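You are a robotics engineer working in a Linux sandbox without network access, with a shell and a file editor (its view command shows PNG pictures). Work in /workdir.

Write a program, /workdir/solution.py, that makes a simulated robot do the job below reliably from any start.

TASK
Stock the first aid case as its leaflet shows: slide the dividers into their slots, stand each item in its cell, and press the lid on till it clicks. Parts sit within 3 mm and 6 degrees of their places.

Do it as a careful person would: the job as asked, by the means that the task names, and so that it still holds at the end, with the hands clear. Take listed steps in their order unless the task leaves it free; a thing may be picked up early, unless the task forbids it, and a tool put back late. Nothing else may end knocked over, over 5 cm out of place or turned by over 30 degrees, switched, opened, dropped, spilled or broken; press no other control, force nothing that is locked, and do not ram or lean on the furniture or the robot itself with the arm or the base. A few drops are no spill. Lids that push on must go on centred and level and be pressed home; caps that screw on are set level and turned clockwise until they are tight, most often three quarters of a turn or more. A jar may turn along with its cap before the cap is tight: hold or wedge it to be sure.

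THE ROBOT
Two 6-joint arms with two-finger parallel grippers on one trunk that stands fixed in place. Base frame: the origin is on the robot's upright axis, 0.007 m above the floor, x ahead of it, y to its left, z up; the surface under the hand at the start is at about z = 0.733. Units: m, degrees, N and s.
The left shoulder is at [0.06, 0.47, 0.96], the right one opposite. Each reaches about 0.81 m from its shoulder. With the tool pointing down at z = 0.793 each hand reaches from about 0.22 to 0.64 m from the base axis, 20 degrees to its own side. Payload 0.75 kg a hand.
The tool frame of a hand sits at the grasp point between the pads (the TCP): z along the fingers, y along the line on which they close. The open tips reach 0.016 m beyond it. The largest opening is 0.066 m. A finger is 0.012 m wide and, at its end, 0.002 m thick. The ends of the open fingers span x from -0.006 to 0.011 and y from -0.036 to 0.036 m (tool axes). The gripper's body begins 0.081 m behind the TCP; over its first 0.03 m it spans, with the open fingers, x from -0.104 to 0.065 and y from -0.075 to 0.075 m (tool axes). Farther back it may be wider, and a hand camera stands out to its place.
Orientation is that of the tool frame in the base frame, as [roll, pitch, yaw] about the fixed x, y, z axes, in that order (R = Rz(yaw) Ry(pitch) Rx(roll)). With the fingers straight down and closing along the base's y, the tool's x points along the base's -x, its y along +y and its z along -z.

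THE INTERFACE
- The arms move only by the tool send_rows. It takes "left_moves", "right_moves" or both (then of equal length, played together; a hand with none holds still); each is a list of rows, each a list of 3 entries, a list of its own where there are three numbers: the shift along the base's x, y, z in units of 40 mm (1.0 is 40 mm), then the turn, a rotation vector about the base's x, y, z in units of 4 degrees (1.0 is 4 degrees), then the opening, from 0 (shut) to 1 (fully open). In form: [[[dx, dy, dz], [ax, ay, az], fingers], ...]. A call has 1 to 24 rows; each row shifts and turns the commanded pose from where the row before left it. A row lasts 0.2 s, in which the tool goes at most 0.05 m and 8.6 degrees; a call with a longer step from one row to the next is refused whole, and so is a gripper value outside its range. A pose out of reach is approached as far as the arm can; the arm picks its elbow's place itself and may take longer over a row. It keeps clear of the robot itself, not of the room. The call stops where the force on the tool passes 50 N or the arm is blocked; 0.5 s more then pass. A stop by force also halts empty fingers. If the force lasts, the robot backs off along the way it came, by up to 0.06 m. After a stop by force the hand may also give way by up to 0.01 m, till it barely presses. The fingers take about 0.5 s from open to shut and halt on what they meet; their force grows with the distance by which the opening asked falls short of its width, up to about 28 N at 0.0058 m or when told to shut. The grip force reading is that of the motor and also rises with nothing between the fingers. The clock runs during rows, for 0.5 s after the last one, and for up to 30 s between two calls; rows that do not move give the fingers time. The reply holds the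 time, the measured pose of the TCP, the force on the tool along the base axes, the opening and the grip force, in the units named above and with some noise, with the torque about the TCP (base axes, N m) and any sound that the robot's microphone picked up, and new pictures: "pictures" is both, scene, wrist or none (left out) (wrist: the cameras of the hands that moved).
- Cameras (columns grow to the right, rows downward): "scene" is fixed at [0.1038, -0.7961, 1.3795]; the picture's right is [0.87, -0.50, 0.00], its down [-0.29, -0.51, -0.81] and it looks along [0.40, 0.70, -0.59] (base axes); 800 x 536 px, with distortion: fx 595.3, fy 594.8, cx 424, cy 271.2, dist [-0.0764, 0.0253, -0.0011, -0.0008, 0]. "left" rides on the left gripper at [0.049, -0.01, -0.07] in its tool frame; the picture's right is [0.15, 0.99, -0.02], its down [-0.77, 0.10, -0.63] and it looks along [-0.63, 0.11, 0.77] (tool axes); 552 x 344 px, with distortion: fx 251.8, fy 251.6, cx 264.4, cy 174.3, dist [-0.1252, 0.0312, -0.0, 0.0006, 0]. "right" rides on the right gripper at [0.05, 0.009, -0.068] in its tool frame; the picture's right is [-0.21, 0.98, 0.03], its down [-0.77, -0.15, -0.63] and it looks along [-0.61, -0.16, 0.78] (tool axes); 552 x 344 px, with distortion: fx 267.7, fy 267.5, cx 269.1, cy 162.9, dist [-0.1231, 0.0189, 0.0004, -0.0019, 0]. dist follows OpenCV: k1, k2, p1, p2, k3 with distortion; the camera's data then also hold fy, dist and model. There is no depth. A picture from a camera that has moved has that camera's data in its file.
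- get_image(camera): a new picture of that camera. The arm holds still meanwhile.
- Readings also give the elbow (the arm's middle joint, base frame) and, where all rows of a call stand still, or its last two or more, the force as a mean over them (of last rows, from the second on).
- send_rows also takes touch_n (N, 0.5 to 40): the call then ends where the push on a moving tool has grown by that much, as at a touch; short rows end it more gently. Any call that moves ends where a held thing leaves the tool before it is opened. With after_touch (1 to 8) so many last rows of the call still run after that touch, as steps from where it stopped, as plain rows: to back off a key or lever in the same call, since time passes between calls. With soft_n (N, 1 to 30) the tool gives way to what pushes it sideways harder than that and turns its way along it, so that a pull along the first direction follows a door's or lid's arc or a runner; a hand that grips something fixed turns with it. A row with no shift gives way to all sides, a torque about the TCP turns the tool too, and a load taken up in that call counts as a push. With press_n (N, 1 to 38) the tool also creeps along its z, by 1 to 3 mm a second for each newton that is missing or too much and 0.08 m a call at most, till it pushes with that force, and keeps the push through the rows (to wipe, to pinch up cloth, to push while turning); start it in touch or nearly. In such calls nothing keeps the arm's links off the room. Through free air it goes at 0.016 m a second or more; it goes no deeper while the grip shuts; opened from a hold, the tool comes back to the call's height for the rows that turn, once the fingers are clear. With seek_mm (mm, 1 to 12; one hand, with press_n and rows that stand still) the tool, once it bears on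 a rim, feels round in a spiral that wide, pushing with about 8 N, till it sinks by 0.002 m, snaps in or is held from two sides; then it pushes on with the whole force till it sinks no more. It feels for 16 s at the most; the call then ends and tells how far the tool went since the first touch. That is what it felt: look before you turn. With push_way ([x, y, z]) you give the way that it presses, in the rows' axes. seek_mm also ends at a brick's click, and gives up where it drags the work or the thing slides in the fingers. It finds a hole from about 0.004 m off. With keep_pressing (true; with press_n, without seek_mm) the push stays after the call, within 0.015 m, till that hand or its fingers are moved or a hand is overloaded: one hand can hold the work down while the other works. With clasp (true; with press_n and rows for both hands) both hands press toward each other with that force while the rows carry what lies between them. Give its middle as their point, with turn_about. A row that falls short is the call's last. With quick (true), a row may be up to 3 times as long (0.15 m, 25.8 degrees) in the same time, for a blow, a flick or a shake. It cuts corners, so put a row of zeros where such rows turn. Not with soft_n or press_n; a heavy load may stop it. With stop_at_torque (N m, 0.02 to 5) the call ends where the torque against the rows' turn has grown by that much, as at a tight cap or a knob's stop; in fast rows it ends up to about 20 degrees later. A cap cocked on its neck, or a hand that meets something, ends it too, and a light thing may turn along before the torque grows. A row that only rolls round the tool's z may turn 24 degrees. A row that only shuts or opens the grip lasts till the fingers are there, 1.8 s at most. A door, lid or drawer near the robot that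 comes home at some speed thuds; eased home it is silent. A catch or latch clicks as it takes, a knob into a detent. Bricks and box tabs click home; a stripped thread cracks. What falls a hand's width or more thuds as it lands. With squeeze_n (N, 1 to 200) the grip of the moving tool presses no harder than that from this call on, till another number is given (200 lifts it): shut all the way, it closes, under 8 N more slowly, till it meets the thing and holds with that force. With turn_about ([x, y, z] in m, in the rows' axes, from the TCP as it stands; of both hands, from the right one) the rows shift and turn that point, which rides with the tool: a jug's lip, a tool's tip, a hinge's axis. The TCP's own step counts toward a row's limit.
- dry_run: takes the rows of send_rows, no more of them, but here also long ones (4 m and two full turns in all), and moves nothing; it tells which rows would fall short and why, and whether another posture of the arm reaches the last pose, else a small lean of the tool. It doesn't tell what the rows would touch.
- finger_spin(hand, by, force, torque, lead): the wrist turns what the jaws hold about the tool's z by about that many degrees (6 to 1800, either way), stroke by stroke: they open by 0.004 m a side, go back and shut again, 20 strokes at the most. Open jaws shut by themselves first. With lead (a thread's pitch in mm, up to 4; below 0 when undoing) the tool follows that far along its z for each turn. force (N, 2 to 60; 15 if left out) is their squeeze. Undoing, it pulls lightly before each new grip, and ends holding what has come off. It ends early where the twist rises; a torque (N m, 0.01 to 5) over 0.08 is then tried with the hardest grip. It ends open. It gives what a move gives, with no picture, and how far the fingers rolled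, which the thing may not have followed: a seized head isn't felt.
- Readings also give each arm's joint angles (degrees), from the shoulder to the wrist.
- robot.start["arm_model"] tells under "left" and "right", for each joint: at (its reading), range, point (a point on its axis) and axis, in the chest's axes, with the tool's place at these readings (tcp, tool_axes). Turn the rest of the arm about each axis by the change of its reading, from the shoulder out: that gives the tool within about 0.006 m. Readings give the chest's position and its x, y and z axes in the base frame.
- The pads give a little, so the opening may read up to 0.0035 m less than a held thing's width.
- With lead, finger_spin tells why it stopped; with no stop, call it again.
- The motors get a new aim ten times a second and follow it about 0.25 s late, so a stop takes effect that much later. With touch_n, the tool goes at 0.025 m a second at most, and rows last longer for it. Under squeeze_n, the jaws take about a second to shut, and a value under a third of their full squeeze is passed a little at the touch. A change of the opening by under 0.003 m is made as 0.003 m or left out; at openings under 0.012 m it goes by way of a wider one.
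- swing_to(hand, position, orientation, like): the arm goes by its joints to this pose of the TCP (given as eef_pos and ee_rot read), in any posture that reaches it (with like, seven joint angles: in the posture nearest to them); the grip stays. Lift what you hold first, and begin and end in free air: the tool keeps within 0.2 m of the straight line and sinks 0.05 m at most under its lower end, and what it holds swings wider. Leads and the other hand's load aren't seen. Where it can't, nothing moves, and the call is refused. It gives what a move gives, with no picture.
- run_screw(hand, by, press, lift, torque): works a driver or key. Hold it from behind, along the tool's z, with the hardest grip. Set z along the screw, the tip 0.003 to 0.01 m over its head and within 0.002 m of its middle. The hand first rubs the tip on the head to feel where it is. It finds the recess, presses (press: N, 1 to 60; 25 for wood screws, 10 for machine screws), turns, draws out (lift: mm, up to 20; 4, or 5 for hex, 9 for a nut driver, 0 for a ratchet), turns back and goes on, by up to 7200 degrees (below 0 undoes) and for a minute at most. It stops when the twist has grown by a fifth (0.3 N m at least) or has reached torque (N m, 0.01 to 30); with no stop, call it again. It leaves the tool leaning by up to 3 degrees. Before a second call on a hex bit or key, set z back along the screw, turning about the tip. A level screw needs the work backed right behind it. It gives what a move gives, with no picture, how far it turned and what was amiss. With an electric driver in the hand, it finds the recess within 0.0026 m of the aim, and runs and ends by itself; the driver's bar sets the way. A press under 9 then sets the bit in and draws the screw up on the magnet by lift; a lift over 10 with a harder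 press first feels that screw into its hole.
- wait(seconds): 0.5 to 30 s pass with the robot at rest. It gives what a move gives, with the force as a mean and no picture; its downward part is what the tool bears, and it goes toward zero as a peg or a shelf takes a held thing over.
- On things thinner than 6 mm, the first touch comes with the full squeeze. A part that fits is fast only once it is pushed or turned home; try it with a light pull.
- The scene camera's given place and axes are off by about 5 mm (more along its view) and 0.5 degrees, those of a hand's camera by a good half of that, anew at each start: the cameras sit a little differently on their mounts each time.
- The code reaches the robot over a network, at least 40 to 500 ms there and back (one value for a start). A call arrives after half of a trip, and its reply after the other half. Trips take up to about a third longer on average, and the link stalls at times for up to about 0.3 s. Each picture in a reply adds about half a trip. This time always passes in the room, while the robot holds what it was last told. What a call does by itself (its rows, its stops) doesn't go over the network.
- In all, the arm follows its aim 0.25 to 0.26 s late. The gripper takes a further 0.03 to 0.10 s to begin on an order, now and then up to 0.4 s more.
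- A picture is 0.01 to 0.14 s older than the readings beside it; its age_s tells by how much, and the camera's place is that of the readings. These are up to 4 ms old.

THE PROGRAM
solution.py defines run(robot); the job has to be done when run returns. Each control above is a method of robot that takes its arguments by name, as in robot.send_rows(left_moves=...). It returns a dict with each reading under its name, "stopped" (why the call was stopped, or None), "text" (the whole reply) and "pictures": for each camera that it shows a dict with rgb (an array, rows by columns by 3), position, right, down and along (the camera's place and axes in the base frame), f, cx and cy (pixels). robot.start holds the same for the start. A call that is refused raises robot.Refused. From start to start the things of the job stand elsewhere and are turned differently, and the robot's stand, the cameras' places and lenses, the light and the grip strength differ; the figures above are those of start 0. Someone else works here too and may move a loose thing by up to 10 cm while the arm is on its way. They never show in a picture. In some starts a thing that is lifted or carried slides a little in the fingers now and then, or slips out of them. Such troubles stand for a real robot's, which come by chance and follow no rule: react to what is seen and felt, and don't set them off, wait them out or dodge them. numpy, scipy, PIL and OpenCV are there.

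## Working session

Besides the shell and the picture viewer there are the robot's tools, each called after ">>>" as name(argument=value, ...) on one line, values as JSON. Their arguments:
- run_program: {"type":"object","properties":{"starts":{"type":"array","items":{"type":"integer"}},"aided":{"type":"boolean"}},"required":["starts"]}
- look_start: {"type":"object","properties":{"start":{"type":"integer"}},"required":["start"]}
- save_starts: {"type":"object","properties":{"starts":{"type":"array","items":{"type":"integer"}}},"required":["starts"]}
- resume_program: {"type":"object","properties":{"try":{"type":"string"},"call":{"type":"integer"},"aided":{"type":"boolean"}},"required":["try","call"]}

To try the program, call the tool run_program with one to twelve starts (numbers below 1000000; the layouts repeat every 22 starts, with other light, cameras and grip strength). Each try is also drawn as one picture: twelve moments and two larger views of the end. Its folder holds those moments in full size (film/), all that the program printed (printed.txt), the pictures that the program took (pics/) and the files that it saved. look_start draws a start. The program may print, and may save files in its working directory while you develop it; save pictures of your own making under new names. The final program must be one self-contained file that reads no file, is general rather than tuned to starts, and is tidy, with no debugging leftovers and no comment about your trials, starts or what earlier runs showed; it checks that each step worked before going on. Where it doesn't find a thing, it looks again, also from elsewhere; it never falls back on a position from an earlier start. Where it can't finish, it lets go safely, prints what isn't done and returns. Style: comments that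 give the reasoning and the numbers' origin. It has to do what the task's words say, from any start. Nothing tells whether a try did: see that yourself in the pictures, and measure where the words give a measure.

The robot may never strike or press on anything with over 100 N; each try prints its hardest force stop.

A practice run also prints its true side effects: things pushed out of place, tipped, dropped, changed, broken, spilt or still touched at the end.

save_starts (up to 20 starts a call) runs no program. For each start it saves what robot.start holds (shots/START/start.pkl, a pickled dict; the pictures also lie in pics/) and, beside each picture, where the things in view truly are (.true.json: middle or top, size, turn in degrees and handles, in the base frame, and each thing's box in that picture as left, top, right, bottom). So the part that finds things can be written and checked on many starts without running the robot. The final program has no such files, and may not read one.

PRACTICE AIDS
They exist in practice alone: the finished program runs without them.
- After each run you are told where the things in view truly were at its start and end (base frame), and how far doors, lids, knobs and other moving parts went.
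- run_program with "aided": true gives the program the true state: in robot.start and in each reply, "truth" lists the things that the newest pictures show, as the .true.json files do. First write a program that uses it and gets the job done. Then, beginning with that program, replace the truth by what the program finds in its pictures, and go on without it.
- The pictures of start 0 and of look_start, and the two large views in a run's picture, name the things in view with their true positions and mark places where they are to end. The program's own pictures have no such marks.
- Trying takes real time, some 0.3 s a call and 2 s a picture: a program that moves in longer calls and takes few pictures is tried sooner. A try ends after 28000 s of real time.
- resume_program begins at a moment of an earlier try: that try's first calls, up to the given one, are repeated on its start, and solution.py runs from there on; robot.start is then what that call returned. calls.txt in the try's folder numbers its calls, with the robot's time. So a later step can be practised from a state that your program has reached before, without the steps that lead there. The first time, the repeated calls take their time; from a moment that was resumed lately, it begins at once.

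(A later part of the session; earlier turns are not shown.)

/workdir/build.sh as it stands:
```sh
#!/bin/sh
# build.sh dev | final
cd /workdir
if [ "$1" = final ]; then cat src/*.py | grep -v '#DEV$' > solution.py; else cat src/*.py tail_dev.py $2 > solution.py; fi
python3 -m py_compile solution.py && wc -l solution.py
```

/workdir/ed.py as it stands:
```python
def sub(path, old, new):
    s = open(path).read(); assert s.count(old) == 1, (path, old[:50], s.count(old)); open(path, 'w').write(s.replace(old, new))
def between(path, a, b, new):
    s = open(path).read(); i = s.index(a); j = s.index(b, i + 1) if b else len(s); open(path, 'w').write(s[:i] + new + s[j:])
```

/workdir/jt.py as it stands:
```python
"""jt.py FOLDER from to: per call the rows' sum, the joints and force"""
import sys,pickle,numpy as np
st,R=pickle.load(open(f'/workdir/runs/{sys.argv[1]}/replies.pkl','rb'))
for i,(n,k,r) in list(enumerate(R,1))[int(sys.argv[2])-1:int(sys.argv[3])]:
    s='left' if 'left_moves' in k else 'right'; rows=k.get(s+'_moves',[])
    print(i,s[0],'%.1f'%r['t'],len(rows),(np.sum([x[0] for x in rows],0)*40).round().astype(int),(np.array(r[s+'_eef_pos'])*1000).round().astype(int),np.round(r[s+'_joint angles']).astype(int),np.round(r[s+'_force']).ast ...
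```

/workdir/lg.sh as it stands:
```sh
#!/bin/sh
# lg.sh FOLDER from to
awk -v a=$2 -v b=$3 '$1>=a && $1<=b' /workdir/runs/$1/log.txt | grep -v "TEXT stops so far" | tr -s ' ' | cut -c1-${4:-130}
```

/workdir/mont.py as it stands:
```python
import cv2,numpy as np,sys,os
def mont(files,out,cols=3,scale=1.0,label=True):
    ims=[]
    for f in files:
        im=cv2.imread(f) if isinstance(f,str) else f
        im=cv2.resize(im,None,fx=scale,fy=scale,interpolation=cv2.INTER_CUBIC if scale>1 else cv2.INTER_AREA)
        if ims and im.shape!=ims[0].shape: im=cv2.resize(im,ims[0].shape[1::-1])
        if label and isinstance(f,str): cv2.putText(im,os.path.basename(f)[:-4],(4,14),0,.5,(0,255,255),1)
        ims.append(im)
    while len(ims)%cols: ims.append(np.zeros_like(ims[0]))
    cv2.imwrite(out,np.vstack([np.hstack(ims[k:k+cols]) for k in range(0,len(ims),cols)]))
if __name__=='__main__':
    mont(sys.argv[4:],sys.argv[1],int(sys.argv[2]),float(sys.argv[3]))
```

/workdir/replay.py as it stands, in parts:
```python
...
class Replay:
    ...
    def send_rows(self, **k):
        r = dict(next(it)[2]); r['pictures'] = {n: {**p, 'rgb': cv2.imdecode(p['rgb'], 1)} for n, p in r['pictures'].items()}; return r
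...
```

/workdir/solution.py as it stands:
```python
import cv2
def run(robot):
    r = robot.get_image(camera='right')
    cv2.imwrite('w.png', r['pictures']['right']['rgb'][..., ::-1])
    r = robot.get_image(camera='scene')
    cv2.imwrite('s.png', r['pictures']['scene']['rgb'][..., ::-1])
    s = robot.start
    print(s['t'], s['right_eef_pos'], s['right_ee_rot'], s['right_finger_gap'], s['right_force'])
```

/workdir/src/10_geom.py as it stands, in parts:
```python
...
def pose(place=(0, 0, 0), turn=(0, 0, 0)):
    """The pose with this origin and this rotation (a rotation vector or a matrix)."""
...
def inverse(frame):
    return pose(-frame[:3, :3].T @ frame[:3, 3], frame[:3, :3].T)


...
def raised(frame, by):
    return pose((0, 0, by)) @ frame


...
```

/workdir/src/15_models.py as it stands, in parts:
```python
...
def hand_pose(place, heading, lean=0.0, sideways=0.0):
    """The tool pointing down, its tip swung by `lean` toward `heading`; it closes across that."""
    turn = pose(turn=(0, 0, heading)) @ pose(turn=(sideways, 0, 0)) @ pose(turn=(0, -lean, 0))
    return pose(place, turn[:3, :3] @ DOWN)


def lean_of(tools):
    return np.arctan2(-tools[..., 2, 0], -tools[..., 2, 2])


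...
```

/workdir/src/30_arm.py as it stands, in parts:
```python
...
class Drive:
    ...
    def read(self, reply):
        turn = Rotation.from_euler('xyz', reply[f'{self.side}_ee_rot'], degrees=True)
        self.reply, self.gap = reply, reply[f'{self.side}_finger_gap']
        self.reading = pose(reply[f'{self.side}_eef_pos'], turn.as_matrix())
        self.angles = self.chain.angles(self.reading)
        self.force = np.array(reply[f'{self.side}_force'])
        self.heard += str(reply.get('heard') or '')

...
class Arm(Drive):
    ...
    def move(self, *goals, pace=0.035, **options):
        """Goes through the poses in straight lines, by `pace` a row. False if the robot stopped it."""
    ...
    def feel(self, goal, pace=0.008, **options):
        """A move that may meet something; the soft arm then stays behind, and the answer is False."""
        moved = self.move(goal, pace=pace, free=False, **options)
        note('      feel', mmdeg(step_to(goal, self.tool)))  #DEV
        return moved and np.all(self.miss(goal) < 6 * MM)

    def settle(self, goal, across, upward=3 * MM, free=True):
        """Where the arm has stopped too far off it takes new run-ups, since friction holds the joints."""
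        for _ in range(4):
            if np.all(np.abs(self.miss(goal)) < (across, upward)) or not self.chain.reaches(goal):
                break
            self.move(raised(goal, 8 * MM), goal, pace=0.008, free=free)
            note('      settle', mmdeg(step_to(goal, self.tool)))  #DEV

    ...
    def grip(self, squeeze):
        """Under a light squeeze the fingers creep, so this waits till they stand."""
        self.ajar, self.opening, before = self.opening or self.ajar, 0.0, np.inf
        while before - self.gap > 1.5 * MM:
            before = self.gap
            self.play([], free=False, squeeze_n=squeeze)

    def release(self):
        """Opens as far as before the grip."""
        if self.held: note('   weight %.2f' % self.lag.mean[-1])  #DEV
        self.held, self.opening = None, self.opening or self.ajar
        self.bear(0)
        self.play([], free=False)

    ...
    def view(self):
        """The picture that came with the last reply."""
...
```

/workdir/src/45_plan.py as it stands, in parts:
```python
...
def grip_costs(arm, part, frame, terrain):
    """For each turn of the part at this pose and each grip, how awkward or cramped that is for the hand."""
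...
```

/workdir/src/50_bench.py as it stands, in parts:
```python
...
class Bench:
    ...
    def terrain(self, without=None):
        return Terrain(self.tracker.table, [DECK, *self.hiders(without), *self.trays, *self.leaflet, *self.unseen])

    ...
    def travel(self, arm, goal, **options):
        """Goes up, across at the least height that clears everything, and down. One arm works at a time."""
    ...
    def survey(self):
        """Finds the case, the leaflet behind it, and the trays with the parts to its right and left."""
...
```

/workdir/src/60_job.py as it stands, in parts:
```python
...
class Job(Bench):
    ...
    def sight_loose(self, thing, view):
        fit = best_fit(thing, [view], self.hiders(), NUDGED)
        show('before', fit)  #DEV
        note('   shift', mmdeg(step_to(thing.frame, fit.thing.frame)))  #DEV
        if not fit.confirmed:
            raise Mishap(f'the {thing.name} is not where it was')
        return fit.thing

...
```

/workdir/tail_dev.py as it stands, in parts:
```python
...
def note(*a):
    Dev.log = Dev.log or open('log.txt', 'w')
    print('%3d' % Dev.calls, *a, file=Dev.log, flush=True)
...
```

```bash
cd /workdir && cat > probe.py <<'E'
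import cv2, numpy as np
def run(robot):
    def show(r, tag):
        print(tag, r['t'], r['right_eef_pos'], r['right_ee_rot'], r['right_finger_gap'], r['right_force'], r['right_gripper_force'])
        t = robot.get_image(camera='scene')['truth']
        print('   ', [np.round(np.array(d['centre']) * 1000, 1).tolist() for d in t if 'divider' in d['name']])
        cv2.imwrite(tag + '.png', robot.get_image(camera='right')['pictures']['right']['rgb'][..., ::-1])
    show(robot.start, 'a')
    for k, sq in enumerate((5, 5, 200)):
        show(robot.send_rows(right_moves=[[[0, 0, 0], [0, 0, 0], 0.0]], squeeze_n=sq), 'b%d' % k)
E
cp probe.py solution.py; sed -n 76,107p runs/035_start111/calls.txt | awk '{printf "%s:%.1f ",$1,$2-p; p=$2}'; ./lg.sh 034_start89 45 62 110
```

```text
76:241.7 77:1.7 78:3.1 79:4.2 80:5.4 81:1.8 82:1.9 83:1.4 84:2.1 85:1.6 86:1.2 87:0.7 88:1.3 89:3.2 90:1.6 91:4.8 92:2.9 93:1.4 94:1.6 95:3.4 96:1.6 97:2.2 98:2.0 99:3.0 100:4.8 101:1.8 102:1.5 103:2.0 104:1.6 105:1.9 106:0.8 107:1.3  47 fit before (444.0 -169.2 746.2 y85.2 t0.4) s0.82 c0.83 n160
 47 shift [-2.8 -4.8 0.9 0.4 -0. -0.3]
 49 fit before (444.3 -169.2 747.9 y85.2 t0.5) s0.71 c0.70 n144
 49 shift [ 0.3 0. 1.6 -0. -0.2 0. ]
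 50 feel [ 0.2 0.3 0.1 0.1 -0.2 0. ]
 53 gap 2.1 33.1
 56 fit held (369.0 116.2 809.5 y142.3 t8.2) s0.81 c0.93 n92
 56 in hand [ 0.5 0.4 2.9 -0.5 -0.7 0. ]
 56 fit case (471.1 98.0 746.2 y-37.2 t0.5) s0.77 c1.00 n490
 56 surprise 3.4
 57 fit held (455.8 161.0 803.3 y142.1 t9.0) s0.78 c0.97 n91
 57 in hand [ 0.1 -0.1 -0. -0.3 0.1 -0.2]
 57 fit near (474.9 101.0 749.4 y-37.3 t0.5) s0.78 c1.00 n252
 57 truth case divider [-51.7 33.7 76. ] tilt 7 yaw -1 mine [-51.7 33.4 75.2] tilt 8.5 yaw -0.6
 59 settle [ 0.5 0.6 -0.5 -0.2 -0.3 0. ]
 60 corner 6.1 [ 0.4 1. 3. 0.3 -0.3 -0. ]
 61 half 16.6 [-0.6 -0.4 -0.5 -0.2 0. 0.2]
 62 down 30.3 [ 0.3 0.4 0.8 0.1 -0.1 0.3]
 62 weight 0.06
```

>>> resume_program(try="035_start111", call=104, aided=true)

```text
start 111: the program ran to its end; ended at 313 s after 11 calls; force stops 0; side effects: aid divider is still touched; picture: runs/037_start111/film.png
truly, at the start (base frame, m): first aid case middle [0.57, 0.122, 0.762], turned -92.0 degrees; case divider middle [0.451, -0.14, 0.77], turned 96.0 degrees; case divider middle [0.449, -0.166, 0.77], turned 86.0 degrees; case divider middle [0.461, -0.231, 0.77], turned 91.0 degrees; case divider middle [0.454, -0.275, 0.77], turned 107.0 degrees; case divider middle [0.497, -0.115, 0.77], turned 76.0 degrees; case divider middle [0.525, -0.19, 0.77], turned 96.0 degrees; case divider middle [0.517, -0.25, 0.77], turned 99.0 degrees; case divider middle [0.509, -0.313, 0.77], turned 77.0 degrees; eye wash bottle middle [0.414, 0.307, 0.782], turned 93.0 degrees; burn gel jar middle [0.464, 0.512, 0.776], turned 8.0 degrees; bandage strip box middle [0.59, 0.335, 0.781], turned 110.0 degrees; gauze pad box middle [0.579, 0.403, 0.777], turned -169.0 degrees; elastic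 bandage middle [0.48, 0.444, 0.775]; exam glove box middle [0.551, 0.527, 0.779], turned 168.0 degrees; iodine bottle middle [0.483, 0.375, 0.783], turned 132.0 degrees
truly, at the end (base frame, m): first aid case middle [0.466, 0.09, 0.762], turned -36.0 degrees; case divider middle [0.451, -0.12, 0.756], turned 91.0 degrees; case divider middle [0.449, -0.145, 0.753], turned 91.0 degrees; case divider middle [0.447, 0.149, 0.772], turned 143.0 degrees; case divider middle [0.461, -0.282, 0.754], turned 98.0 degrees; case divider middle [0.498, -0.115, 0.77], turned 76.0 degrees; case divider middle [0.526, -0.189, 0.77], turned 96.0 degrees; case divider middle [0.517, -0.248, 0.77], turned 99.0 degrees; case divider middle [0.509, -0.312, 0.77], turned 77.0 degrees; eye wash bottle middle [0.414, 0.307, 0.782], turned 93.0 degrees; burn gel jar middle [0.464, 0.512, 0.776], turned 8.0 degrees; bandage strip box middle [0.59, 0.335, 0.781], turned 110.0 degrees; gauze pad box middle [0.579, 0.403, 0.777], turned -169.0 degrees; elastic bandage middle [0.48, 0.444, 0.775]; exam glove box middle [0.551, 0.527, 0.779], turned 168.0 degrees; iodine bottle middle [0.483, 0.375, 0.783], turned 132.0 degrees
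a 307.5 [0.4885, -0.1163, 0.7895] [-179.6, 44.5, 166.1] 0.0138 [-6.5, -6.5, 3.8] 0.1
    [[451.0, -141.0, 770.0], [449.0, -166.0, 770.0], [447.0, 149.0, 772.0], [454.0, -275.0, 770.0], [497.0, -116.0, 770.0], [526.0, -190.0, 770.0], [517.0, -250.0, 770.0], [509.0, -313.0, 770.0]]
b0 309.7 [0.4898, -0.1159, 0.7896] [-179.9, 44.6, 165.8] 0.0027 [-3.6, -7.7, 3.0] 6.8
    [[451.0, -120.0, 756.0], [449.0, -145.0, 753.0], [447.0, 149.0, 772.0], [461.0, -282.0, 754.0], [498.0, -115.0, 770.0], [526.0, -189.0, 770.0], [517.0, -248.0, 770.0], [509.0, -312.0, 770.0]]
b1 310.7 [0.4898, -0.1159, 0.7896] [-179.9, 44.6, 165.8] 0.0027 [-4.8, -7.2, 2.9] 7.2
    [[451.0, -120.0, 756.0], [449.0, -145.0, 753.0], [447.0, 149.0, 772.0], [461.0, -282.0, 754.0], [498.0, -115.0, 770.0], [526.0, -189.0, 770.0], [517.0, -248.0, 770.0], [509.0, -312.0, 770.0]]
b2 312.3 [0.4898, -0.1159, 0.7896] [-179.9, 44.6, 165.8] 0.0021 [-5.0, -7.9, 3.6] 33.0
    [[451.0, -120.0, 756.0], [449.0, -145.0, 753.0], [447.0, 149.0, 772.0], [461.0, -282.0, 754.0], [498.0, -115.0, 770.0], [526.0, -189.0, 770.0], [517.0, -248.0, 770.0], [509.0, -312.0, 770.0]]
```

```bash
cd /workdir && python3 mont.py v/a.png 2 1.4 runs/037_start111/a.png runs/037_start111/b0.png 2>&1 | tail -3
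```

```text
(no output)
```

View /workdir/v/a.png

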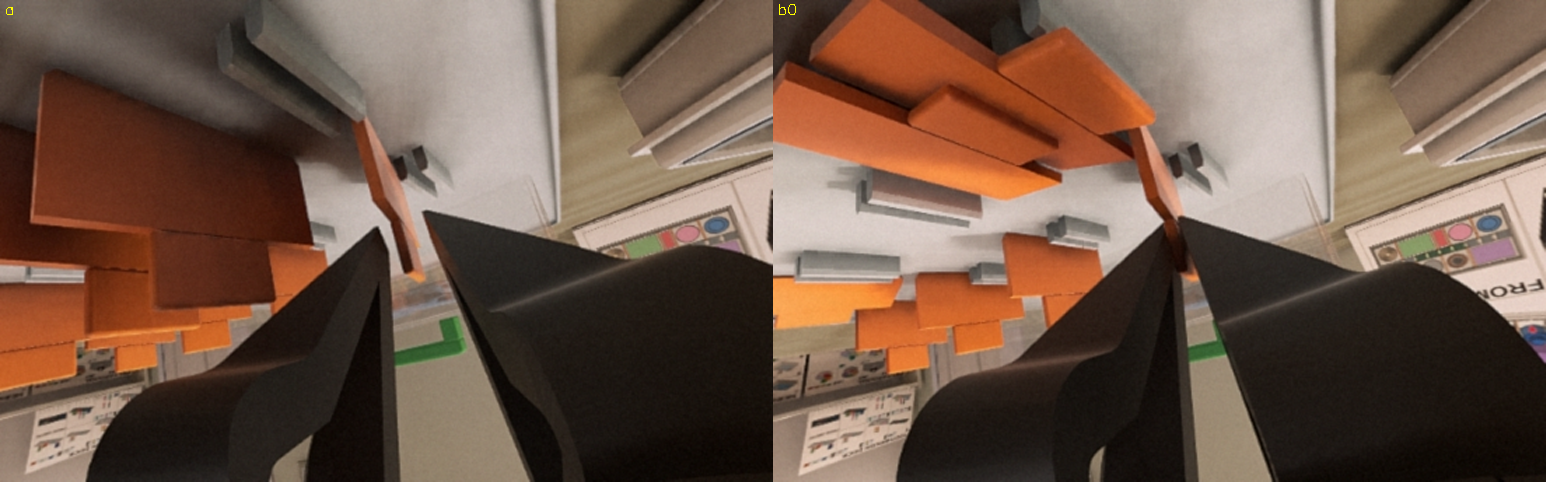

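```bash
cd /workdir && cat > probe.py <<'E'
import cv2, numpy as np
def run(robot):
    def show(r, tag):
        t = robot.get_image(camera='scene')['truth']
        D = [d['centre'] for d in t if 'divider' in d['name'] and d['centre'][1] < 0]
        print(tag, r['t'], np.round(np.array(r['right_eef_pos']) * 1000, 1), r['right_finger_gap'], r['right_gripper_force'], 'y', [round(-d[1] * 1000) for d in D], 'fallen', sum(d[2] < .765 for d in D))
    def go(gap, shift=(0, 0, 0), n=1):
        return robot.send_rows(right_moves=[[[s / 40 / n for s in shift], [0, 0, 0], gap / 66]] * n + [[[0, 0, 0], [0, 0, 0], gap / 66]])
    side = np.array([.24, .97, 0])
    for k, off in enumerate((0, 3, -5, -2.5, -3, 5)):
        if off:
            go(6); go(10); go(14); r = go(14, off * side); print('  at', np.round(np.array(r['right_eef_pos']) * 1000, 1))
        g = [go(gap) for gap in (9, 5.6, 2.3)]
        print('  gaps', [r['right_finger_gap'] for r in g])
        show(g[-1], 'b%d' % k)
    go(2.3, (0, 0, 22), 11)
    show(go(0), 'up')
    cv2.imwrite('a.png', robot.get_image(camera='right')['pictures']['right']['rgb'][..., ::-1])
    print([d['centre'] for d in robot.get_image(camera='scene')['truth'] if 'divider' in d['name']][4])
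E
cp probe.py solution.py
```

```text
(no output)
```

>>> resume_program(try="035_start111", call=104, aided=true)

```text
start 111: the program ran to its end; ended at 364 s after 49 calls; force stops 0; side effects: aid divider is still touched; picture: runs/038_start111/film.png
truly, at the start (base frame, m): first aid case middle [0.57, 0.122, 0.762], turned -92.0 degrees; case divider middle [0.451, -0.14, 0.77], turned 96.0 degrees; case divider middle [0.449, -0.166, 0.77], turned 86.0 degrees; case divider middle [0.461, -0.231, 0.77], turned 91.0 degrees; case divider middle [0.454, -0.275, 0.77], turned 107.0 degrees; case divider middle [0.497, -0.115, 0.77], turned 76.0 degrees; case divider middle [0.525, -0.19, 0.77], turned 96.0 degrees; case divider middle [0.517, -0.25, 0.77], turned 99.0 degrees; case divider middle [0.509, -0.313, 0.77], turned 77.0 degrees; eye wash bottle middle [0.414, 0.307, 0.782], turned 93.0 degrees; burn gel jar middle [0.464, 0.512, 0.776], turned 8.0 degrees; bandage strip box middle [0.59, 0.335, 0.781], turned 110.0 degrees; gauze pad box middle [0.579, 0.403, 0.777], turned -169.0 degrees; elastic bandage middle [0.48, 0.444, 0.775]; exam glove box middle [0.551, 0.527, 0.779], turned 168.0 degrees; iodine bottle middle [0.483, 0.375, 0.783], turned 132.0 degrees
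truly, at the end (base frame, m): first aid case middle [0.466, 0.09, 0.762], turned -36.0 degrees; case divider middle [0.449, -0.149, 0.754], turned 93.0 degrees; case divider middle [0.45, -0.165, 0.755], turned 93.0 degrees; case divider middle [0.447, 0.149, 0.772], turned 143.0 degrees; case divider middle [0.46, -0.281, 0.753], turned 93.0 degrees; case divider middle [0.496, -0.12, 0.785], turned 76.0 degrees; case divider middle [0.531, -0.205, 0.749], turned 91.0 degrees; case divider middle [0.52, -0.271, 0.749], turned 89.0 degrees; case divider middle [0.504, -0.334, 0.752], turned 81.0 degrees; eye wash bottle middle [0.414, 0.307, 0.782], turned 93.0 degrees; burn gel jar middle [0.464, 0.512, 0.776], turned 8.0 degrees; bandage strip box middle [0.59, 0.335, 0.781], turned 110.0 degrees; gauze pad box middle [0.579, 0.403, 0.777], turned -169.0 degrees; elastic bandage middle [0.48, 0.444, 0.775]; exam glove box middle [0.551, 0.527, 0.779], turned 168.0 degrees; iodine bottle middle [0.483, 0.375, 0.783], turned 132.0 degrees
  gaps [0.0093, 0.0063, 0.0021]
b0 311.1 [ 489.1 -115.9  789.6] 0.0021 32.8 y [141, 166, 275, 115, 190, 250, 313] fallen 0
  at [ 490.8 -113.5  789.4]
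  gaps [0.0084, 0.0066, 0.0021]
b1 321.1 [ 491.6 -113.1  789.8] 0.0021 33.2 y [136, 165, 280, 112, 203, 265, 326] fallen 6
  at [ 489.3 -115.9  785.6]
  gaps [0.0084, 0.0063, 0.0027]
b2 330.7 [ 489.6 -115.4  785.7] 0.0027 4.2 y [136, 165, 280, 114, 203, 265, 326] fallen 6
  at [ 488.  -118.5  783. ]
  gaps [0.0087, 0.0051, 0.0021]
b3 339.5 [ 487.8 -120.1  781.5] 0.0021 32.5 y [149, 165, 281, 119, 205, 271, 334] fallen 6
  at [ 485.9 -122.6  779.4]
  gaps [0.0084, 0.0066, 0.003]
b4 348.9 [ 486.9 -123.   779.1] 0.003 3.7 y [149, 165, 281, 122, 205, 271, 334] fallen 6
  at [ 488.7 -121.6  782.1]
  gaps [0.009, 0.006, 0.003]
b5 359.4 [ 488.8 -121.4  782.1] 0.003 3.1 y [149, 165, 281, 120, 205, 271, 334] fallen 6
up 363.5 [ 488.5 -121.1  797.9] 0.0021 33.1 y [149, 165, 281, 120, 205, 271, 334] fallen 6
[0.496, -0.12, 0.785]
```

```bash
cd /workdir && cat > probe.py <<'E'
import cv2, numpy as np
def run(robot):
    def show(r, tag):
        t = robot.get_image(camera='scene')['truth']
        D = [d['centre'] for d in t if 'divider' in d['name'] and d['centre'][1] < 0]
        print(tag, np.round(np.array(r['right_eef_pos']) * 1000, 1), r['right_finger_gap'], r['right_gripper_force'], 'y', [round(-d[1] * 1000) for d in D], 'fallen', sum(d[2] < .765 for d in D))
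    def go(gap, shift=(0, 0, 0), n=1):
        return robot.send_rows(right_moves=[[[s / 40 / n for s in shift], [0, 0, 0], gap / 66]] * n + [[[0, 0, 0], [0, 0, 0], gap / 66]])
    side = np.array([.24, .97, 0])
    go(10)
    for x in (2.9, 2.7, 2.5):
        out = []
        for k in range(10):
            a = go(6.2); r = go(x); out.append('%.1f>%.1f/%.0fN' % (a['right_finger_gap'] * 1000, r['right_finger_gap'] * 1000, r['right_gripper_force']))
        print(x, *out)
    show(r, 'start')
    for k, off in enumerate((2.5, 2, -5, -2, -2, 5)):
        go(6); go(10); go(14); go(14, off * side); go(10); go(6.2)
        show(go(2.7), 'b%d' % k)
E
cp probe.py solution.py
```

```text
(no output)
```

>>> resume_program(try="035_start111", call=104, aided=true)

```text
start 111: the program ran to its end; ended at 449 s after 110 calls; force stops 0; side effects: aid divider is still touched; picture: runs/039_start111/film.png
truly, at the start (base frame, m): first aid case middle [0.57, 0.122, 0.762], turned -92.0 degrees; case divider middle [0.451, -0.14, 0.77], turned 96.0 degrees; case divider middle [0.449, -0.166, 0.77], turned 86.0 degrees; case divider middle [0.461, -0.231, 0.77], turned 91.0 degrees; case divider middle [0.454, -0.275, 0.77], turned 107.0 degrees; case divider middle [0.497, -0.115, 0.77], turned 76.0 degrees; case divider middle [0.525, -0.19, 0.77], turned 96.0 degrees; case divider middle [0.517, -0.25, 0.77], turned 99.0 degrees; case divider middle [0.509, -0.313, 0.77], turned 77.0 degrees; eye wash bottle middle [0.414, 0.307, 0.782], turned 93.0 degrees; burn gel jar middle [0.464, 0.512, 0.776], turned 8.0 degrees; bandage strip box middle [0.59, 0.335, 0.781], turned 110.0 degrees; gauze pad box middle [0.579, 0.403, 0.777], turned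 -169.0 degrees; elastic bandage middle [0.48, 0.444, 0.775]; exam glove box middle [0.551, 0.527, 0.779], turned 168.0 degrees; iodine bottle middle [0.483, 0.375, 0.783], turned 132.0 degrees
truly, at the end (base frame, m): first aid case middle [0.466, 0.09, 0.762], turned -36.0 degrees; case divider middle [0.447, -0.127, 0.754], turned 92.0 degrees; case divider middle [0.454, -0.138, 0.754], turned 92.0 degrees; case divider middle [0.447, 0.149, 0.772], turned 143.0 degrees; case divider middle [0.462, -0.26, 0.749], turned 97.0 degrees; case divider middle [0.499, -0.115, 0.769], turned 77.0 degrees; case divider middle [0.525, -0.185, 0.754], turned 91.0 degrees; case divider middle [0.52, -0.25, 0.754], turned 91.0 degrees; case divider middle [0.506, -0.306, 0.755], turned 56.0 degrees; eye wash bottle middle [0.414, 0.307, 0.782], turned 93.0 degrees; burn gel jar middle [0.464, 0.512, 0.776], turned 8.0 degrees; bandage strip box middle [0.59, 0.335, 0.781], turned 110.0 degrees; gauze pad box middle [0.579, 0.403, 0.777], turned -169.0 degrees; elastic bandage middle [0.48, 0.444, 0.775]; exam glove box middle [0.551, 0.527, 0.779], turned 168.0 degrees; iodine bottle middle [0.483, 0.375, 0.783], turned 132.0 degrees
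2.9 6.3>3.0/2N 5.7>3.0/0N 6.3>3.0/0N 6.0>3.6/0N 5.4>3.9/0N 5.7>3.0/1N 6.0>3.9/0N 5.7>3.0/2N 5.7>3.3/0N 6.3>3.3/0N
2.7 6.6>3.0/2N 6.0>3.6/0N 6.9>3.3/0N 6.6>3.0/1N 6.0>3.6/0N 7.2>3.6/0N 5.4>3.6/0N 6.9>3.0/1N 6.0>3.0/1N 6.0>3.0/4N
2.5 5.7>11.7/0N 6.9>3.0/3N 6.0>3.0/2N 6.0>2.7/4N 5.7>3.0/2N 5.7>3.0/1N 6.0>2.7/3N 5.7>3.0/1N 6.0>2.7/4N 5.7>3.0/2N
start [ 485.6 -120.9  788.1] 0.003 1.5 y [132, 152, 264, 121, 176, 239, 307] fallen 6
b0 [ 492.3 -114.2  789. ] 0.003 0.2 y [127, 138, 260, 113, 184, 249, 306] fallen 6
b1 [ 492.2 -114.1  788.7] 0.003 2.5 y [127, 138, 260, 113, 184, 250, 306] fallen 6
b2 [ 491.1 -115.   786.4] 0.003 3.5 y [127, 138, 260, 114, 184, 250, 306] fallen 6
b3 [ 489.2 -117.2  783.5] 0.003 0.0 y [127, 138, 260, 117, 184, 250, 306] fallen 6
b4 [ 486.5 -120.   779.3] 0.0036 0.0 y [127, 138, 260, 120, 184, 250, 306] fallen 6
b5 [ 489.6 -116.2  784.8] 0.0108 0.0 y [127, 138, 260, 115, 185, 250, 306] fallen 6
```

```bash
cd /workdir && cat > probe.py <<'E'
import cv2, numpy as np
def run(robot):
    P = lambda r: np.round(np.array(r['right_eef_pos']) * 1000, 1)
    def show(r, tag):
        t = robot.get_image(camera='scene')['truth']
        D = [d['centre'] for d in t if 'divider' in d['name'] and d['centre'][1] < 0]
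        print(tag, P(r), r['right_finger_gap'], r['right_gripper_force'], 'y', [round(-d[1] * 1000) for d in D], 'z', D[3][2], 'fallen', sum(d[2] < .765 for d in D))
        return D[3][2] * 1000 - 770
    def rows(*steps):
        return robot.send_rows(right_moves=[[[s / 40 for s in shift], [0, 0, 0], gap / 66] for gap, shift in steps + ((steps[-1][0], (0, 0, 0)),)], squeeze_n=200)
    go = lambda gap, shift=(0, 0, 0): rows((gap, shift))
    side = np.array([.24, .97, 0]); r = robot.start
    for k, off in enumerate((2, -3, 3, -3, -3, 3)):
        p = P(r)
        while (P(r) - p) @ side / off < .8: r = go(14, np.sign(off) * side)
        while P(r)[2] > 786: r = go(14, (0, 0, -2))
        z = P(r)[2]
        while P(r)[2] < z + .8: r = go(14, (0, 0, 2))
        print('  offset %.1f' % ((P(r) - p) @ side), P(r))
        r = rows((14, (0, 0, 3)), *[(0, (0, 0, 3))] * 4)
        up = show(r, 'b%d' % k); z = P(r)[2]
        while P(r)[2] > z - up + .7: r = go(0, (0, 0, -max(.7, (P(r)[2] - z + up) * .7)))
        r = go(14); show(r, '    back')
E
cp probe.py solution.py
```

```text
(no output)
```

>>> resume_program(try="035_start111", call=104, aided=true)

```text
start 111: the program ran to its end; ended at 475 s after 172 calls; force stops 1, the hardest at 50 N; side effects: aid divider is still touched; picture: runs/040_start111/film.png
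truly, at the start (base frame, m): first aid case middle [0.57, 0.122, 0.762], turned -92.0 degrees; case divider middle [0.451, -0.14, 0.77], turned 96.0 degrees; case divider middle [0.449, -0.166, 0.77], turned 86.0 degrees; case divider middle [0.461, -0.231, 0.77], turned 91.0 degrees; case divider middle [0.454, -0.275, 0.77], turned 107.0 degrees; case divider middle [0.497, -0.115, 0.77], turned 76.0 degrees; case divider middle [0.525, -0.19, 0.77], turned 96.0 degrees; case divider middle [0.517, -0.25, 0.77], turned 99.0 degrees; case divider middle [0.509, -0.313, 0.77], turned 77.0 degrees; eye wash bottle middle [0.414, 0.307, 0.782], turned 93.0 degrees; burn gel jar middle [0.464, 0.512, 0.776], turned 8.0 degrees; bandage strip box middle [0.59, 0.335, 0.781], turned 110.0 degrees; gauze pad box middle [0.579, 0.403, 0.777], turned -169.0 degrees; elastic bandage middle [0.48, 0.444, 0.775]; exam glove box middle [0.551, 0.527, 0.779], turned 168.0 degrees; iodine bottle middle [0.483, 0.375, 0.783], turned 132.0 degrees
truly, at the end (base frame, m): first aid case middle [0.466, 0.09, 0.762], turned -36.0 degrees; case divider middle [0.447, -0.152, 0.752], turned 171.0 degrees; case divider middle [0.472, -0.155, 0.753], turned -9.0 degrees; case divider middle [0.447, 0.149, 0.772], turned 143.0 degrees; case divider middle [0.45, -0.29, 0.754], turned 48.0 degrees; case divider middle [0.524, -0.126, 0.767], turned 68.0 degrees; case divider middle [0.526, -0.228, 0.749], turned 72.0 degrees; case divider middle [0.514, -0.283, 0.754], turned 60.0 degrees; case divider middle [0.479, -0.344, 0.754], turned 81.0 degrees; eye wash bottle middle [0.414, 0.307, 0.782], turned 93.0 degrees; burn gel jar middle [0.464, 0.512, 0.776], turned 8.0 degrees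; bandage strip box middle [0.59, 0.335, 0.781], turned 110.0 degrees; gauze pad box middle [0.579, 0.403, 0.777], turned -169.0 degrees; elastic bandage middle [0.48, 0.444, 0.775]; exam glove box middle [0.551, 0.527, 0.779], turned 168.0 degrees; iodine bottle middle [0.483, 0.375, 0.783], turned 132.0 degrees
  offset 0.2 [ 488.3 -116.   787.3]
b0 [ 488.  -115.8  801.1] 0.0021 33.3 y [141, 166, 275, 115, 190, 250, 313] z 0.783 fallen 0
    back [ 501.9 -101.5  764. ] 0.0141 0.1 y [114, 139, 262, 102, 179, 238, 302] z 0.769 fallen 2
  offset -6.9 [ 496.9 -107.4  765.3]
b1 [ 498.2 -110.2  779.2] 0.0018 33.4 y [114, 136, 276, 112, 198, 255, 319] z 0.783 fallen 6
    back [ 498.5 -110.6  766.5] 0.0138 0.1 y [114, 136, 276, 114, 198, 255, 319] z 0.769 fallen 6
  offset 1.0 [ 498.7 -109.6  767.8]
b2 [ 500.  -108.8  783.3] 0.0018 33.1 y [114, 134, 275, 110, 198, 254, 319] z 0.783 fallen 6
    back [507.6 -98.3 763.7] 0.0138 0.0 y [118, 126, 267, 107, 191, 247, 311] z 0.775 fallen 6
  offset -17.4 [ 497.2 -113.7  764.4]
b3 [ 497.2 -115.1  777.4] 0.0018 33.1 y [137, 139, 280, 117, 212, 265, 329] z 0.783 fallen 6
    back [ 498.4 -115.1  764.7] 0.0138 0.1 y [136, 139, 279, 116, 212, 265, 328] z 0.77 fallen 6
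  offset -6.4 [ 495.6 -121.   764.9]
b4 [ 496.1 -120.3  779.5] 0.0018 33.0 y [141, 144, 284, 122, 222, 272, 335] z 0.783 fallen 6
    back [ 503.3 -114.   764.7] 0.0138 0.1 y [141, 145, 284, 120, 223, 274, 335] z 0.767 fallen 6
  offset -4.6 [ 498.2 -117.5  765.8]
b5 [ 496.8 -115.6  781. ] 0.0018 32.7 y [152, 155, 290, 119, 228, 283, 344] z 0.783 fallen 6
    back [ 497.7 -116.2  768.5] 0.0141 0.3 y [152, 155, 290, 126, 228, 283, 344] z 0.767 fallen 6
```

```bash
cd /workdir
cat > exp_pinch.py <<'E'

METHOD = open('/workdir/method.txt').read().strip()
def work(self):
    self.survey(); arm = self.right
    def dividers():
        T = arm.robot.get_image(camera='scene')['truth']
        return np.array([t['centre'] for t in T if 'divider' in t['name']]) * 1000
    for k in range(7):
        costs = [(grip_costs(arm, t, t.frame, self.terrain(t))[0] + 50 * np.abs(np.arccos(-DIVIDER.grips[:, 2, 2]) - 42 * DEG) + 10 * DIVIDER.drawbacks, t) for t in self.loose if t.kind is DIVIDER]
        c, thing = min(costs, key=lambda e: e[0].min()); grip = DIVIDER.grips[c.argmin()]; tool = thing.frame @ grip
        arm.opening = 13.9 * MM
        self.travel(arm, raised(tool, 0.04), squeeze_n=200); self.loose.remove(thing)
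        arm.move(raised(tool, 0.022), pace=0.012, pictures='wrist')
        tool = self.sight_loose(thing, arm.view()).frame @ grip
        aim = raised(tool @ pose((0, (-1) ** k * 2.5 * MM, 0)), -3 * MM * (METHOD == 'B'))
        arm.feel(aim); arm.settle(aim, 1.2 * MM)
        off = (inverse(tool) @ arm.tool @ pose(TIP))[1, 3] / MM; D0 = dividers(); z0 = arm.tool[2, 3]
        if METHOD == 'A':
            arm.grip(5); arm.grip(200); arm.move(raised(arm.tool, 0.014), pace=0.004, stride=2 * MM)
        else:
            arm.move(raised(arm.tool, 1.5 * MM), pace=0.004); z1 = arm.tool[2, 3]
            arm.read(arm.robot.send_rows(right_moves=[[[0, 0, 3 / 40], [0, 0, 0], arm.opening / OPEN * (n < 2)] for n in range(6)]))
            arm.command = raised(arm.command, 18 * MM); arm.ajar, arm.opening = arm.opening, 0.0
        D1 = dividers()
        d = np.array([D1[np.linalg.norm((D1 - p)[:, :2], axis=1).argmin()] - p for p in D0 if p[2] > self.tracker.table / MM + 19]); up = d[:, 2].max(); d = d[d[:, 2] < 3]
        note('PINCH', METHOD, 'lean %.0f off %.1f' % (np.arccos(-grip[2, 2]) / DEG, off), 'gripped after %.1f' % ((arm.tool[2, 3] - z0) / MM - up), 'tray', d[d[:, 2] > -4, :2].mean(0), 'fallen', (d[:, 2] < -4).sum(), 'of', len(d))
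        if (d[:, 2] < -4).any(): return
        self.travel(arm, hand_pose((0.36, -0.56, self.tracker.table + 0.08), 0)); arm.release()
Job.work = work
final_errors = lambda tap: None
E
echo B > method.txt; ./build.sh dev exp_pinch.py; cat stop_at.txt
```

```text
2190 solution.py
-1
```

>>> run_program(starts=[111,89], aided=true)

```text
start 111: the program ran to its end; ended at 151 s after 32 calls; force stops 1, the hardest at 50 N; side effects: none; picture: runs/041_start111/film.png
truly, at the start (base frame, m): first aid case middle [0.57, 0.122, 0.762], turned -92.0 degrees; case divider middle [0.451, -0.14, 0.77], turned 96.0 degrees; case divider middle [0.449, -0.166, 0.77], turned 86.0 degrees; case divider middle [0.461, -0.231, 0.77], turned 91.0 degrees; case divider middle [0.454, -0.275, 0.77], turned 107.0 degrees; case divider middle [0.497, -0.115, 0.77], turned 76.0 degrees; case divider middle [0.525, -0.19, 0.77], turned 96.0 degrees; case divider middle [0.517, -0.25, 0.77], turned 99.0 degrees; case divider middle [0.509, -0.313, 0.77], turned 77.0 degrees; eye wash bottle middle [0.414, 0.307, 0.782], turned 93.0 degrees; burn gel jar middle [0.464, 0.512, 0.776], turned 8.0 degrees; bandage strip box middle [0.59, 0.335, 0.781], turned 110.0 degrees; gauze pad box middle [0.579, 0.403, 0.777], turned -169.0 degrees; elastic bandage middle [0.48, 0.444, 0.775]; exam glove box middle [0.551, 0.527, 0.779], turned 168.0 degrees; iodine bottle middle [0.483, 0.375, 0.783], turned 132.0 degrees
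truly, at the end (base frame, m): first aid case middle [0.57, 0.122, 0.762], turned -92.0 degrees; case divider middle [0.476, -0.108, 0.756], turned 90.0 degrees; case divider middle [0.474, -0.134, 0.753], turned 90.0 degrees; case divider middle [0.48, -0.192, 0.749], turned 92.0 degrees; case divider middle [0.469, -0.249, 0.754], turned 95.0 degrees; case divider middle [0.514, -0.119, 0.757], turned -41.0 degrees; case divider middle [0.546, -0.179, 0.77], turned 94.0 degrees; case divider middle [0.535, -0.238, 0.77], turned 97.0 degrees; case divider middle [0.526, -0.282, 0.757], turned -27.0 degrees; eye wash bottle middle [0.414, 0.307, 0.782], turned 93.0 degrees; burn gel jar middle [0.464, 0.512, 0.776], turned 8.0 degrees; bandage strip box middle [0.59, 0.335, 0.781], turned 110.0 degrees; gauze pad box middle [0.579, 0.403, 0.777], turned -169.0 degrees; elastic bandage middle [0.48, 0.444, 0.775]; exam glove box middle [0.551, 0.527, 0.779], turned 168.0 degrees; iodine bottle middle [0.483, 0.375, 0.783], turned 132.0 degrees
Not done, as the right arm was stopped on its way. Still to be put in place: divider, divider, divider, divider, divider, divider, divider, divider, elastic bandage, exam glove box, iodine bottle, cotton ball jar, cold spray can, alcohol wipe box, eye wash bottle, burn gel jar, bandage strip box, gauze pad box, lid.
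calls 32 cpu 42

start 89: the program ran to its end; ended at 167 s after 32 calls; force stops 1, the hardest at 50 N; side effects: none; picture: runs/041_start89/film.png
truly, at the start (base frame, m): first aid case middle [0.57, 0.122, 0.762], turned -92.0 degrees; case divider middle [0.451, -0.14, 0.77], turned 96.0 degrees; case divider middle [0.449, -0.166, 0.77], turned 86.0 degrees; case divider middle [0.461, -0.231, 0.77], turned 91.0 degrees; case divider middle [0.454, -0.275, 0.77], turned 107.0 degrees; case divider middle [0.497, -0.115, 0.77], turned 76.0 degrees; case divider middle [0.525, -0.19, 0.77], turned 96.0 degrees; case divider middle [0.517, -0.25, 0.77], turned 99.0 degrees; case divider middle [0.509, -0.313, 0.77], turned 77.0 degrees; eye wash bottle middle [0.414, 0.307, 0.782], turned 93.0 degrees; burn gel jar middle [0.464, 0.512, 0.776], turned 8.0 degrees; bandage strip box middle [0.59, 0.335, 0.781], turned 110.0 degrees; gauze pad box middle [0.579, 0.403, 0.777], turned -169.0 degrees; elastic bandage middle [0.48, 0.444, 0.775]; exam glove box middle [0.551, 0.527, 0.779], turned 168.0 degrees; iodine bottle middle [0.483, 0.375, 0.783], turned 132.0 degrees
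truly, at the end (base frame, m): first aid case middle [0.57, 0.122, 0.762], turned -92.0 degrees; case divider middle [0.477, -0.119, 0.756], turned 85.0 degrees; case divider middle [0.476, -0.141, 0.754], turned 91.0 degrees; case divider middle [0.469, -0.205, 0.749], turned 94.0 degrees; case divider middle [0.471, -0.253, 0.754], turned 98.0 degrees; case divider middle [0.513, -0.094, 0.758], turned 3.0 degrees; case divider middle [0.531, -0.167, 0.758], turned 91.0 degrees; case divider middle [0.526, -0.228, 0.758], turned -5.0 degrees; case divider middle [0.517, -0.29, 0.757], turned 2.0 degrees; eye wash bottle middle [0.414, 0.307, 0.782], turned 93.0 degrees; burn gel jar middle [0.464, 0.512, 0.776], turned 8.0 degrees; bandage strip box middle [0.59, 0.335, 0.781], turned 110.0 degrees; gauze pad box middle [0.579, 0.403, 0.777], turned -169.0 degrees; elastic bandage middle [0.48, 0.444, 0.775]; exam glove box middle [0.551, 0.527, 0.779], turned 168.0 degrees; iodine bottle middle [0.483, 0.375, 0.783], turned 132.0 degrees
Not done, as the right arm was stopped on its way. Still to be put in place: divider, divider, divider, divider, divider, divider, divider, divider, elastic bandage, exam glove box, iodine bottle, cotton ball jar, cold spray can, alcohol wipe box, eye wash bottle, burn gel jar, bandage strip box, gauze pad box, lid.
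calls 32 cpu 49
```

```bash
cd /workdir && ./lg.sh 041_start111 28 40 200; python3 jt.py 041_start111 27 32 | cut -c1-200; python3 mont.py v/a.png 2 0.8 $(ls runs/041_start111/film/* | tail -2) 2>&1 | tail -3
```

```text
 30 STOPPED stopped in row 22 (right hand): the force on the tool passed its limit at 50 N (the readings are from after the stop); the commanded pose is now the measured one
 30 TEXT the right wrist leant on something, up to 57 N / hardest press of base, trunk or arm so far: 43 N
 30 SHORT [ 51.3 77.6 74. -137.2 124.3 -24.8] 
 31 TEXT the right wrist leant on something, up to 16 N / hardest press of base, trunk or arm so far: 43 N
 32 TEXT hardest press of base, trunk or arm so far: 43 N
27 l 115.7 13 [ -14 -121    6] [373 378 934] [ 13   0   0 116   6  66  37] [11 -2  0] 66.0 
28 l 133.7 9 [-73 100 120] [ 299  473 1052] [ -2  -9   0 104   2 106   0] [-2 -1 -7] 66.0 
29 r 139.2 24 [120 257  12] [ 415 -224 1067] [  56   37    0   99 -110  123  -32] [0 2 2] 13.8 
30 r 144.1 24 [  53   80 -143] [ 456 -154  918] [  51   66    0   85 -137  124  -25] [0 0 2] 13.8 
31 r 149.5 24 [-137 -281  115] [ 322 -432 1036] [ 17   5   0  97 -13 114   6] [9 3 1] 13.8 
32 r 151.1 5 [-21 -45  15] [ 300 -478 1052] [ -2  -8   0 103   0 107  -1] [10 -1  3] 13.8 
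```

```bash
cd /workdir && python3 - <<'E'
from ed import *
sub('exp_pinch.py',"""        costs = [(grip_costs(arm, t, t.frame, self.terrain(t))[0] + 50 * np.abs(np.arccos(-DIVIDER.grips[:, 2, 2]) - 42 * DEG) + 10 * DIVIDER.drawbacks, t) for t in self.loose if t.kind is DIVIDER]
        c, thing = min(costs, key=lambda e: e[0].min()); grip = DIVIDER.grips[c.argmin()]; tool = thing.frame @ grip
""","""        costs = [(grip_costs(arm, t, raised(t.frame, -3 * MM), self.terrain(t)) + 20 * np.abs(lean_of((t.frame @ t.turns)[:, None] @ t.grips) - 44 * DEG) + 10 * DIVIDER.drawbacks, t) for t in self.loose if t.kind is DIVIDER]
        c, thing = min(costs, key=lambda e: e[0].min()); assert np.isfinite(c.min()); a, b = np.unravel_index(c.argmin(), c.shape); grip = DIVIDER.turns[a] @ DIVIDER.grips[b]; tool = thing.frame @ grip
""")
E
./build.sh dev exp_pinch.py
```

```text
2190 solution.py
```

>>> run_program(starts=[111,89], aided=true)

```text
start 111: the program ran to its end; ended at 114 s after 27 calls; force stops 0; side effects: none; picture: runs/042_start111/film.png
truly, at the start (base frame, m): first aid case middle [0.57, 0.122, 0.762], turned -92.0 degrees; case divider middle [0.451, -0.14, 0.77], turned 96.0 degrees; case divider middle [0.449, -0.166, 0.77], turned 86.0 degrees; case divider middle [0.461, -0.231, 0.77], turned 91.0 degrees; case divider middle [0.454, -0.275, 0.77], turned 107.0 degrees; case divider middle [0.497, -0.115, 0.77], turned 76.0 degrees; case divider middle [0.525, -0.19, 0.77], turned 96.0 degrees; case divider middle [0.517, -0.25, 0.77], turned 99.0 degrees; case divider middle [0.509, -0.313, 0.77], turned 77.0 degrees; eye wash bottle middle [0.414, 0.307, 0.782], turned 93.0 degrees; burn gel jar middle [0.464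, 0.512, 0.776], turned 8.0 degrees; bandage strip box middle [0.59, 0.335, 0.781], turned 110.0 degrees; gauze pad box middle [0.579, 0.403, 0.777], turned -169.0 degrees; elastic bandage middle [0.48, 0.444, 0.775]; exam glove box middle [0.551, 0.527, 0.779], turned 168.0 degrees; iodine bottle middle [0.483, 0.375, 0.783], turned 132.0 degrees
truly, at the end (base frame, m): first aid case middle [0.57, 0.122, 0.762], turned -92.0 degrees; case divider middle [0.451, -0.14, 0.77], turned 96.0 degrees; case divider middle [0.449, -0.166, 0.77], turned 86.0 degrees; case divider middle [0.461, -0.231, 0.77], turned 91.0 degrees; case divider middle [0.454, -0.275, 0.77], turned 107.0 degrees; case divider middle [0.497, -0.115, 0.77], turned 76.0 degrees; case divider middle [0.525, -0.19, 0.77], turned 96.0 degrees; case divider middle [0.517, -0.25, 0.77], turned 99.0 degrees; case divider middle [0.509, -0.313, 0.77], turned 77.0 degrees; eye wash bottle middle [0.414, 0.307, 0.782], turned 93.0 degrees; burn gel jar middle [0.464, 0.512, 0.776], turned 8.0 degrees; bandage strip box middle [0.59, 0.335, 0.781], turned 110.0 degrees; gauze pad box middle [0.579, 0.403, 0.777], turned -169.0 degrees; elastic bandage middle [0.48, 0.444, 0.775]; exam glove box middle [0.551, 0.527, 0.779], turned 168.0 degrees; iodine bottle middle [0.483, 0.375, 0.783], turned 132.0 degrees
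Traceback (most recent call last):
  File "solution.py", line 2154, in run
    plain_run(tap)
    ~~~~~~~~~^^^^^
  File "solution.py", line 2038, in run
    job.work()
    ~~~~~~~~^^
  File "solution.py", line 2170, in work
    c, thing = min(costs, key=lambda e: e[0].min()); assert np.isfinite(c.min()); a, b = np.unravel_index(c.argmin(), c.shape); grip = DIVIDER.turns[a] @ DIVIDER.grips[b]; tool = thing.frame @ grip
                                                            ~~~~~~~~~~~^^^^^^^^^
AssertionError

calls 27 cpu 39

start 89: the program ran to its end; ended at 122 s after 27 calls; force stops 0; side effects: none; picture: runs/042_start89/film.png
truly, at the start (base frame, m): first aid case middle [0.57, 0.122, 0.762], turned -92.0 degrees; case divider middle [0.451, -0.14, 0.77], turned 96.0 degrees; case divider middle [0.449, -0.166, 0.77], turned 86.0 degrees; case divider middle [0.461, -0.231, 0.77], turned 91.0 degrees; case divider middle [0.454, -0.275, 0.77], turned 107.0 degrees; case divider middle [0.497, -0.115, 0.77], turned 76.0 degrees; case divider middle [0.525, -0.19, 0.77], turned 96.0 degrees; case divider middle [0.517, -0.25, 0.77], turned 99.0 degrees; case divider middle [0.509, -0.313, 0.77], turned 77.0 degrees; eye wash bottle middle [0.414, 0.307, 0.782], turned 93.0 degrees; burn gel jar middle [0.464, 0.512, 0.776], turned 8.0 degrees; bandage strip box middle [0.59, 0.335, 0.781], turned 110.0 degrees; gauze pad box middle [0.579, 0.403, 0.777], turned -169.0 degrees; elastic bandage middle [0.48, 0.444, 0.775]; exam glove box middle [0.551, 0.527, 0.779], turned 168.0 degrees; iodine bottle middle [0.483, 0.375, 0.783], turned 132.0 degrees
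truly, at the end (base frame, m): first aid case middle [0.57, 0.122, 0.762], turned -92.0 degrees; case divider middle [0.451, -0.14, 0.77], turned 96.0 degrees; case divider middle [0.449, -0.166, 0.77], turned 86.0 degrees; case divider middle [0.461, -0.231, 0.77], turned 91.0 degrees; case divider middle [0.454, -0.275, 0.77], turned 107.0 degrees; case divider middle [0.497, -0.115, 0.77], turned 76.0 degrees; case divider middle [0.525, -0.19, 0.77], turned 96.0 degrees; case divider middle [0.517, -0.25, 0.77], turned 99.0 degrees; case divider middle [0.509, -0.313, 0.77], turned 77.0 degrees; eye wash bottle middle [0.414, 0.307, 0.782], turned 93.0 degrees; burn gel jar middle [0.464, 0.512, 0.776], turned 8.0 degrees; bandage strip box middle [0.59, 0.335, 0.781], turned 110.0 degrees; gauze pad box middle [0.579, 0.403, 0.777], turned -169.0 degrees; elastic bandage middle [0.48, 0.444, 0.775]; exam glove box middle [0.551, 0.527, 0.779], turned 168.0 degrees; iodine bottle middle [0.483, 0.375, 0.783], turned 132.0 degrees
Traceback (most recent call last):
  File "solution.py", line 2154, in run
    plain_run(tap)
    ~~~~~~~~~^^^^^
  File "solution.py", line 2038, in run
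    job.work()
    ~~~~~~~~^^
  File "solution.py", line 2170, in work
    c, thing = min(costs, key=lambda e: e[0].min()); assert np.isfinite(c.min()); a, b = np.unravel_index(c.argmin(), c.shape); grip = DIVIDER.turns[a] @ DIVIDER.grips[b]; tool = thing.frame @ grip
                                                            ~~~~~~~~~~~^^^^^^^^^
AssertionError

calls 27 cpu 39
```

```bash
cd /workdir && grep -h PINCH runs/042*/log.txt
```

```text
(no output)
```

```bash
cd /workdir && sed -i 's/    self.survey(); arm = self.right/    self.seats or self.survey(); checkpoint(self); arm = self.right; self.unseen = []/' exp_pinch.py && ./build.sh dev exp_pinch.py
```

```text
2190 solution.py
```

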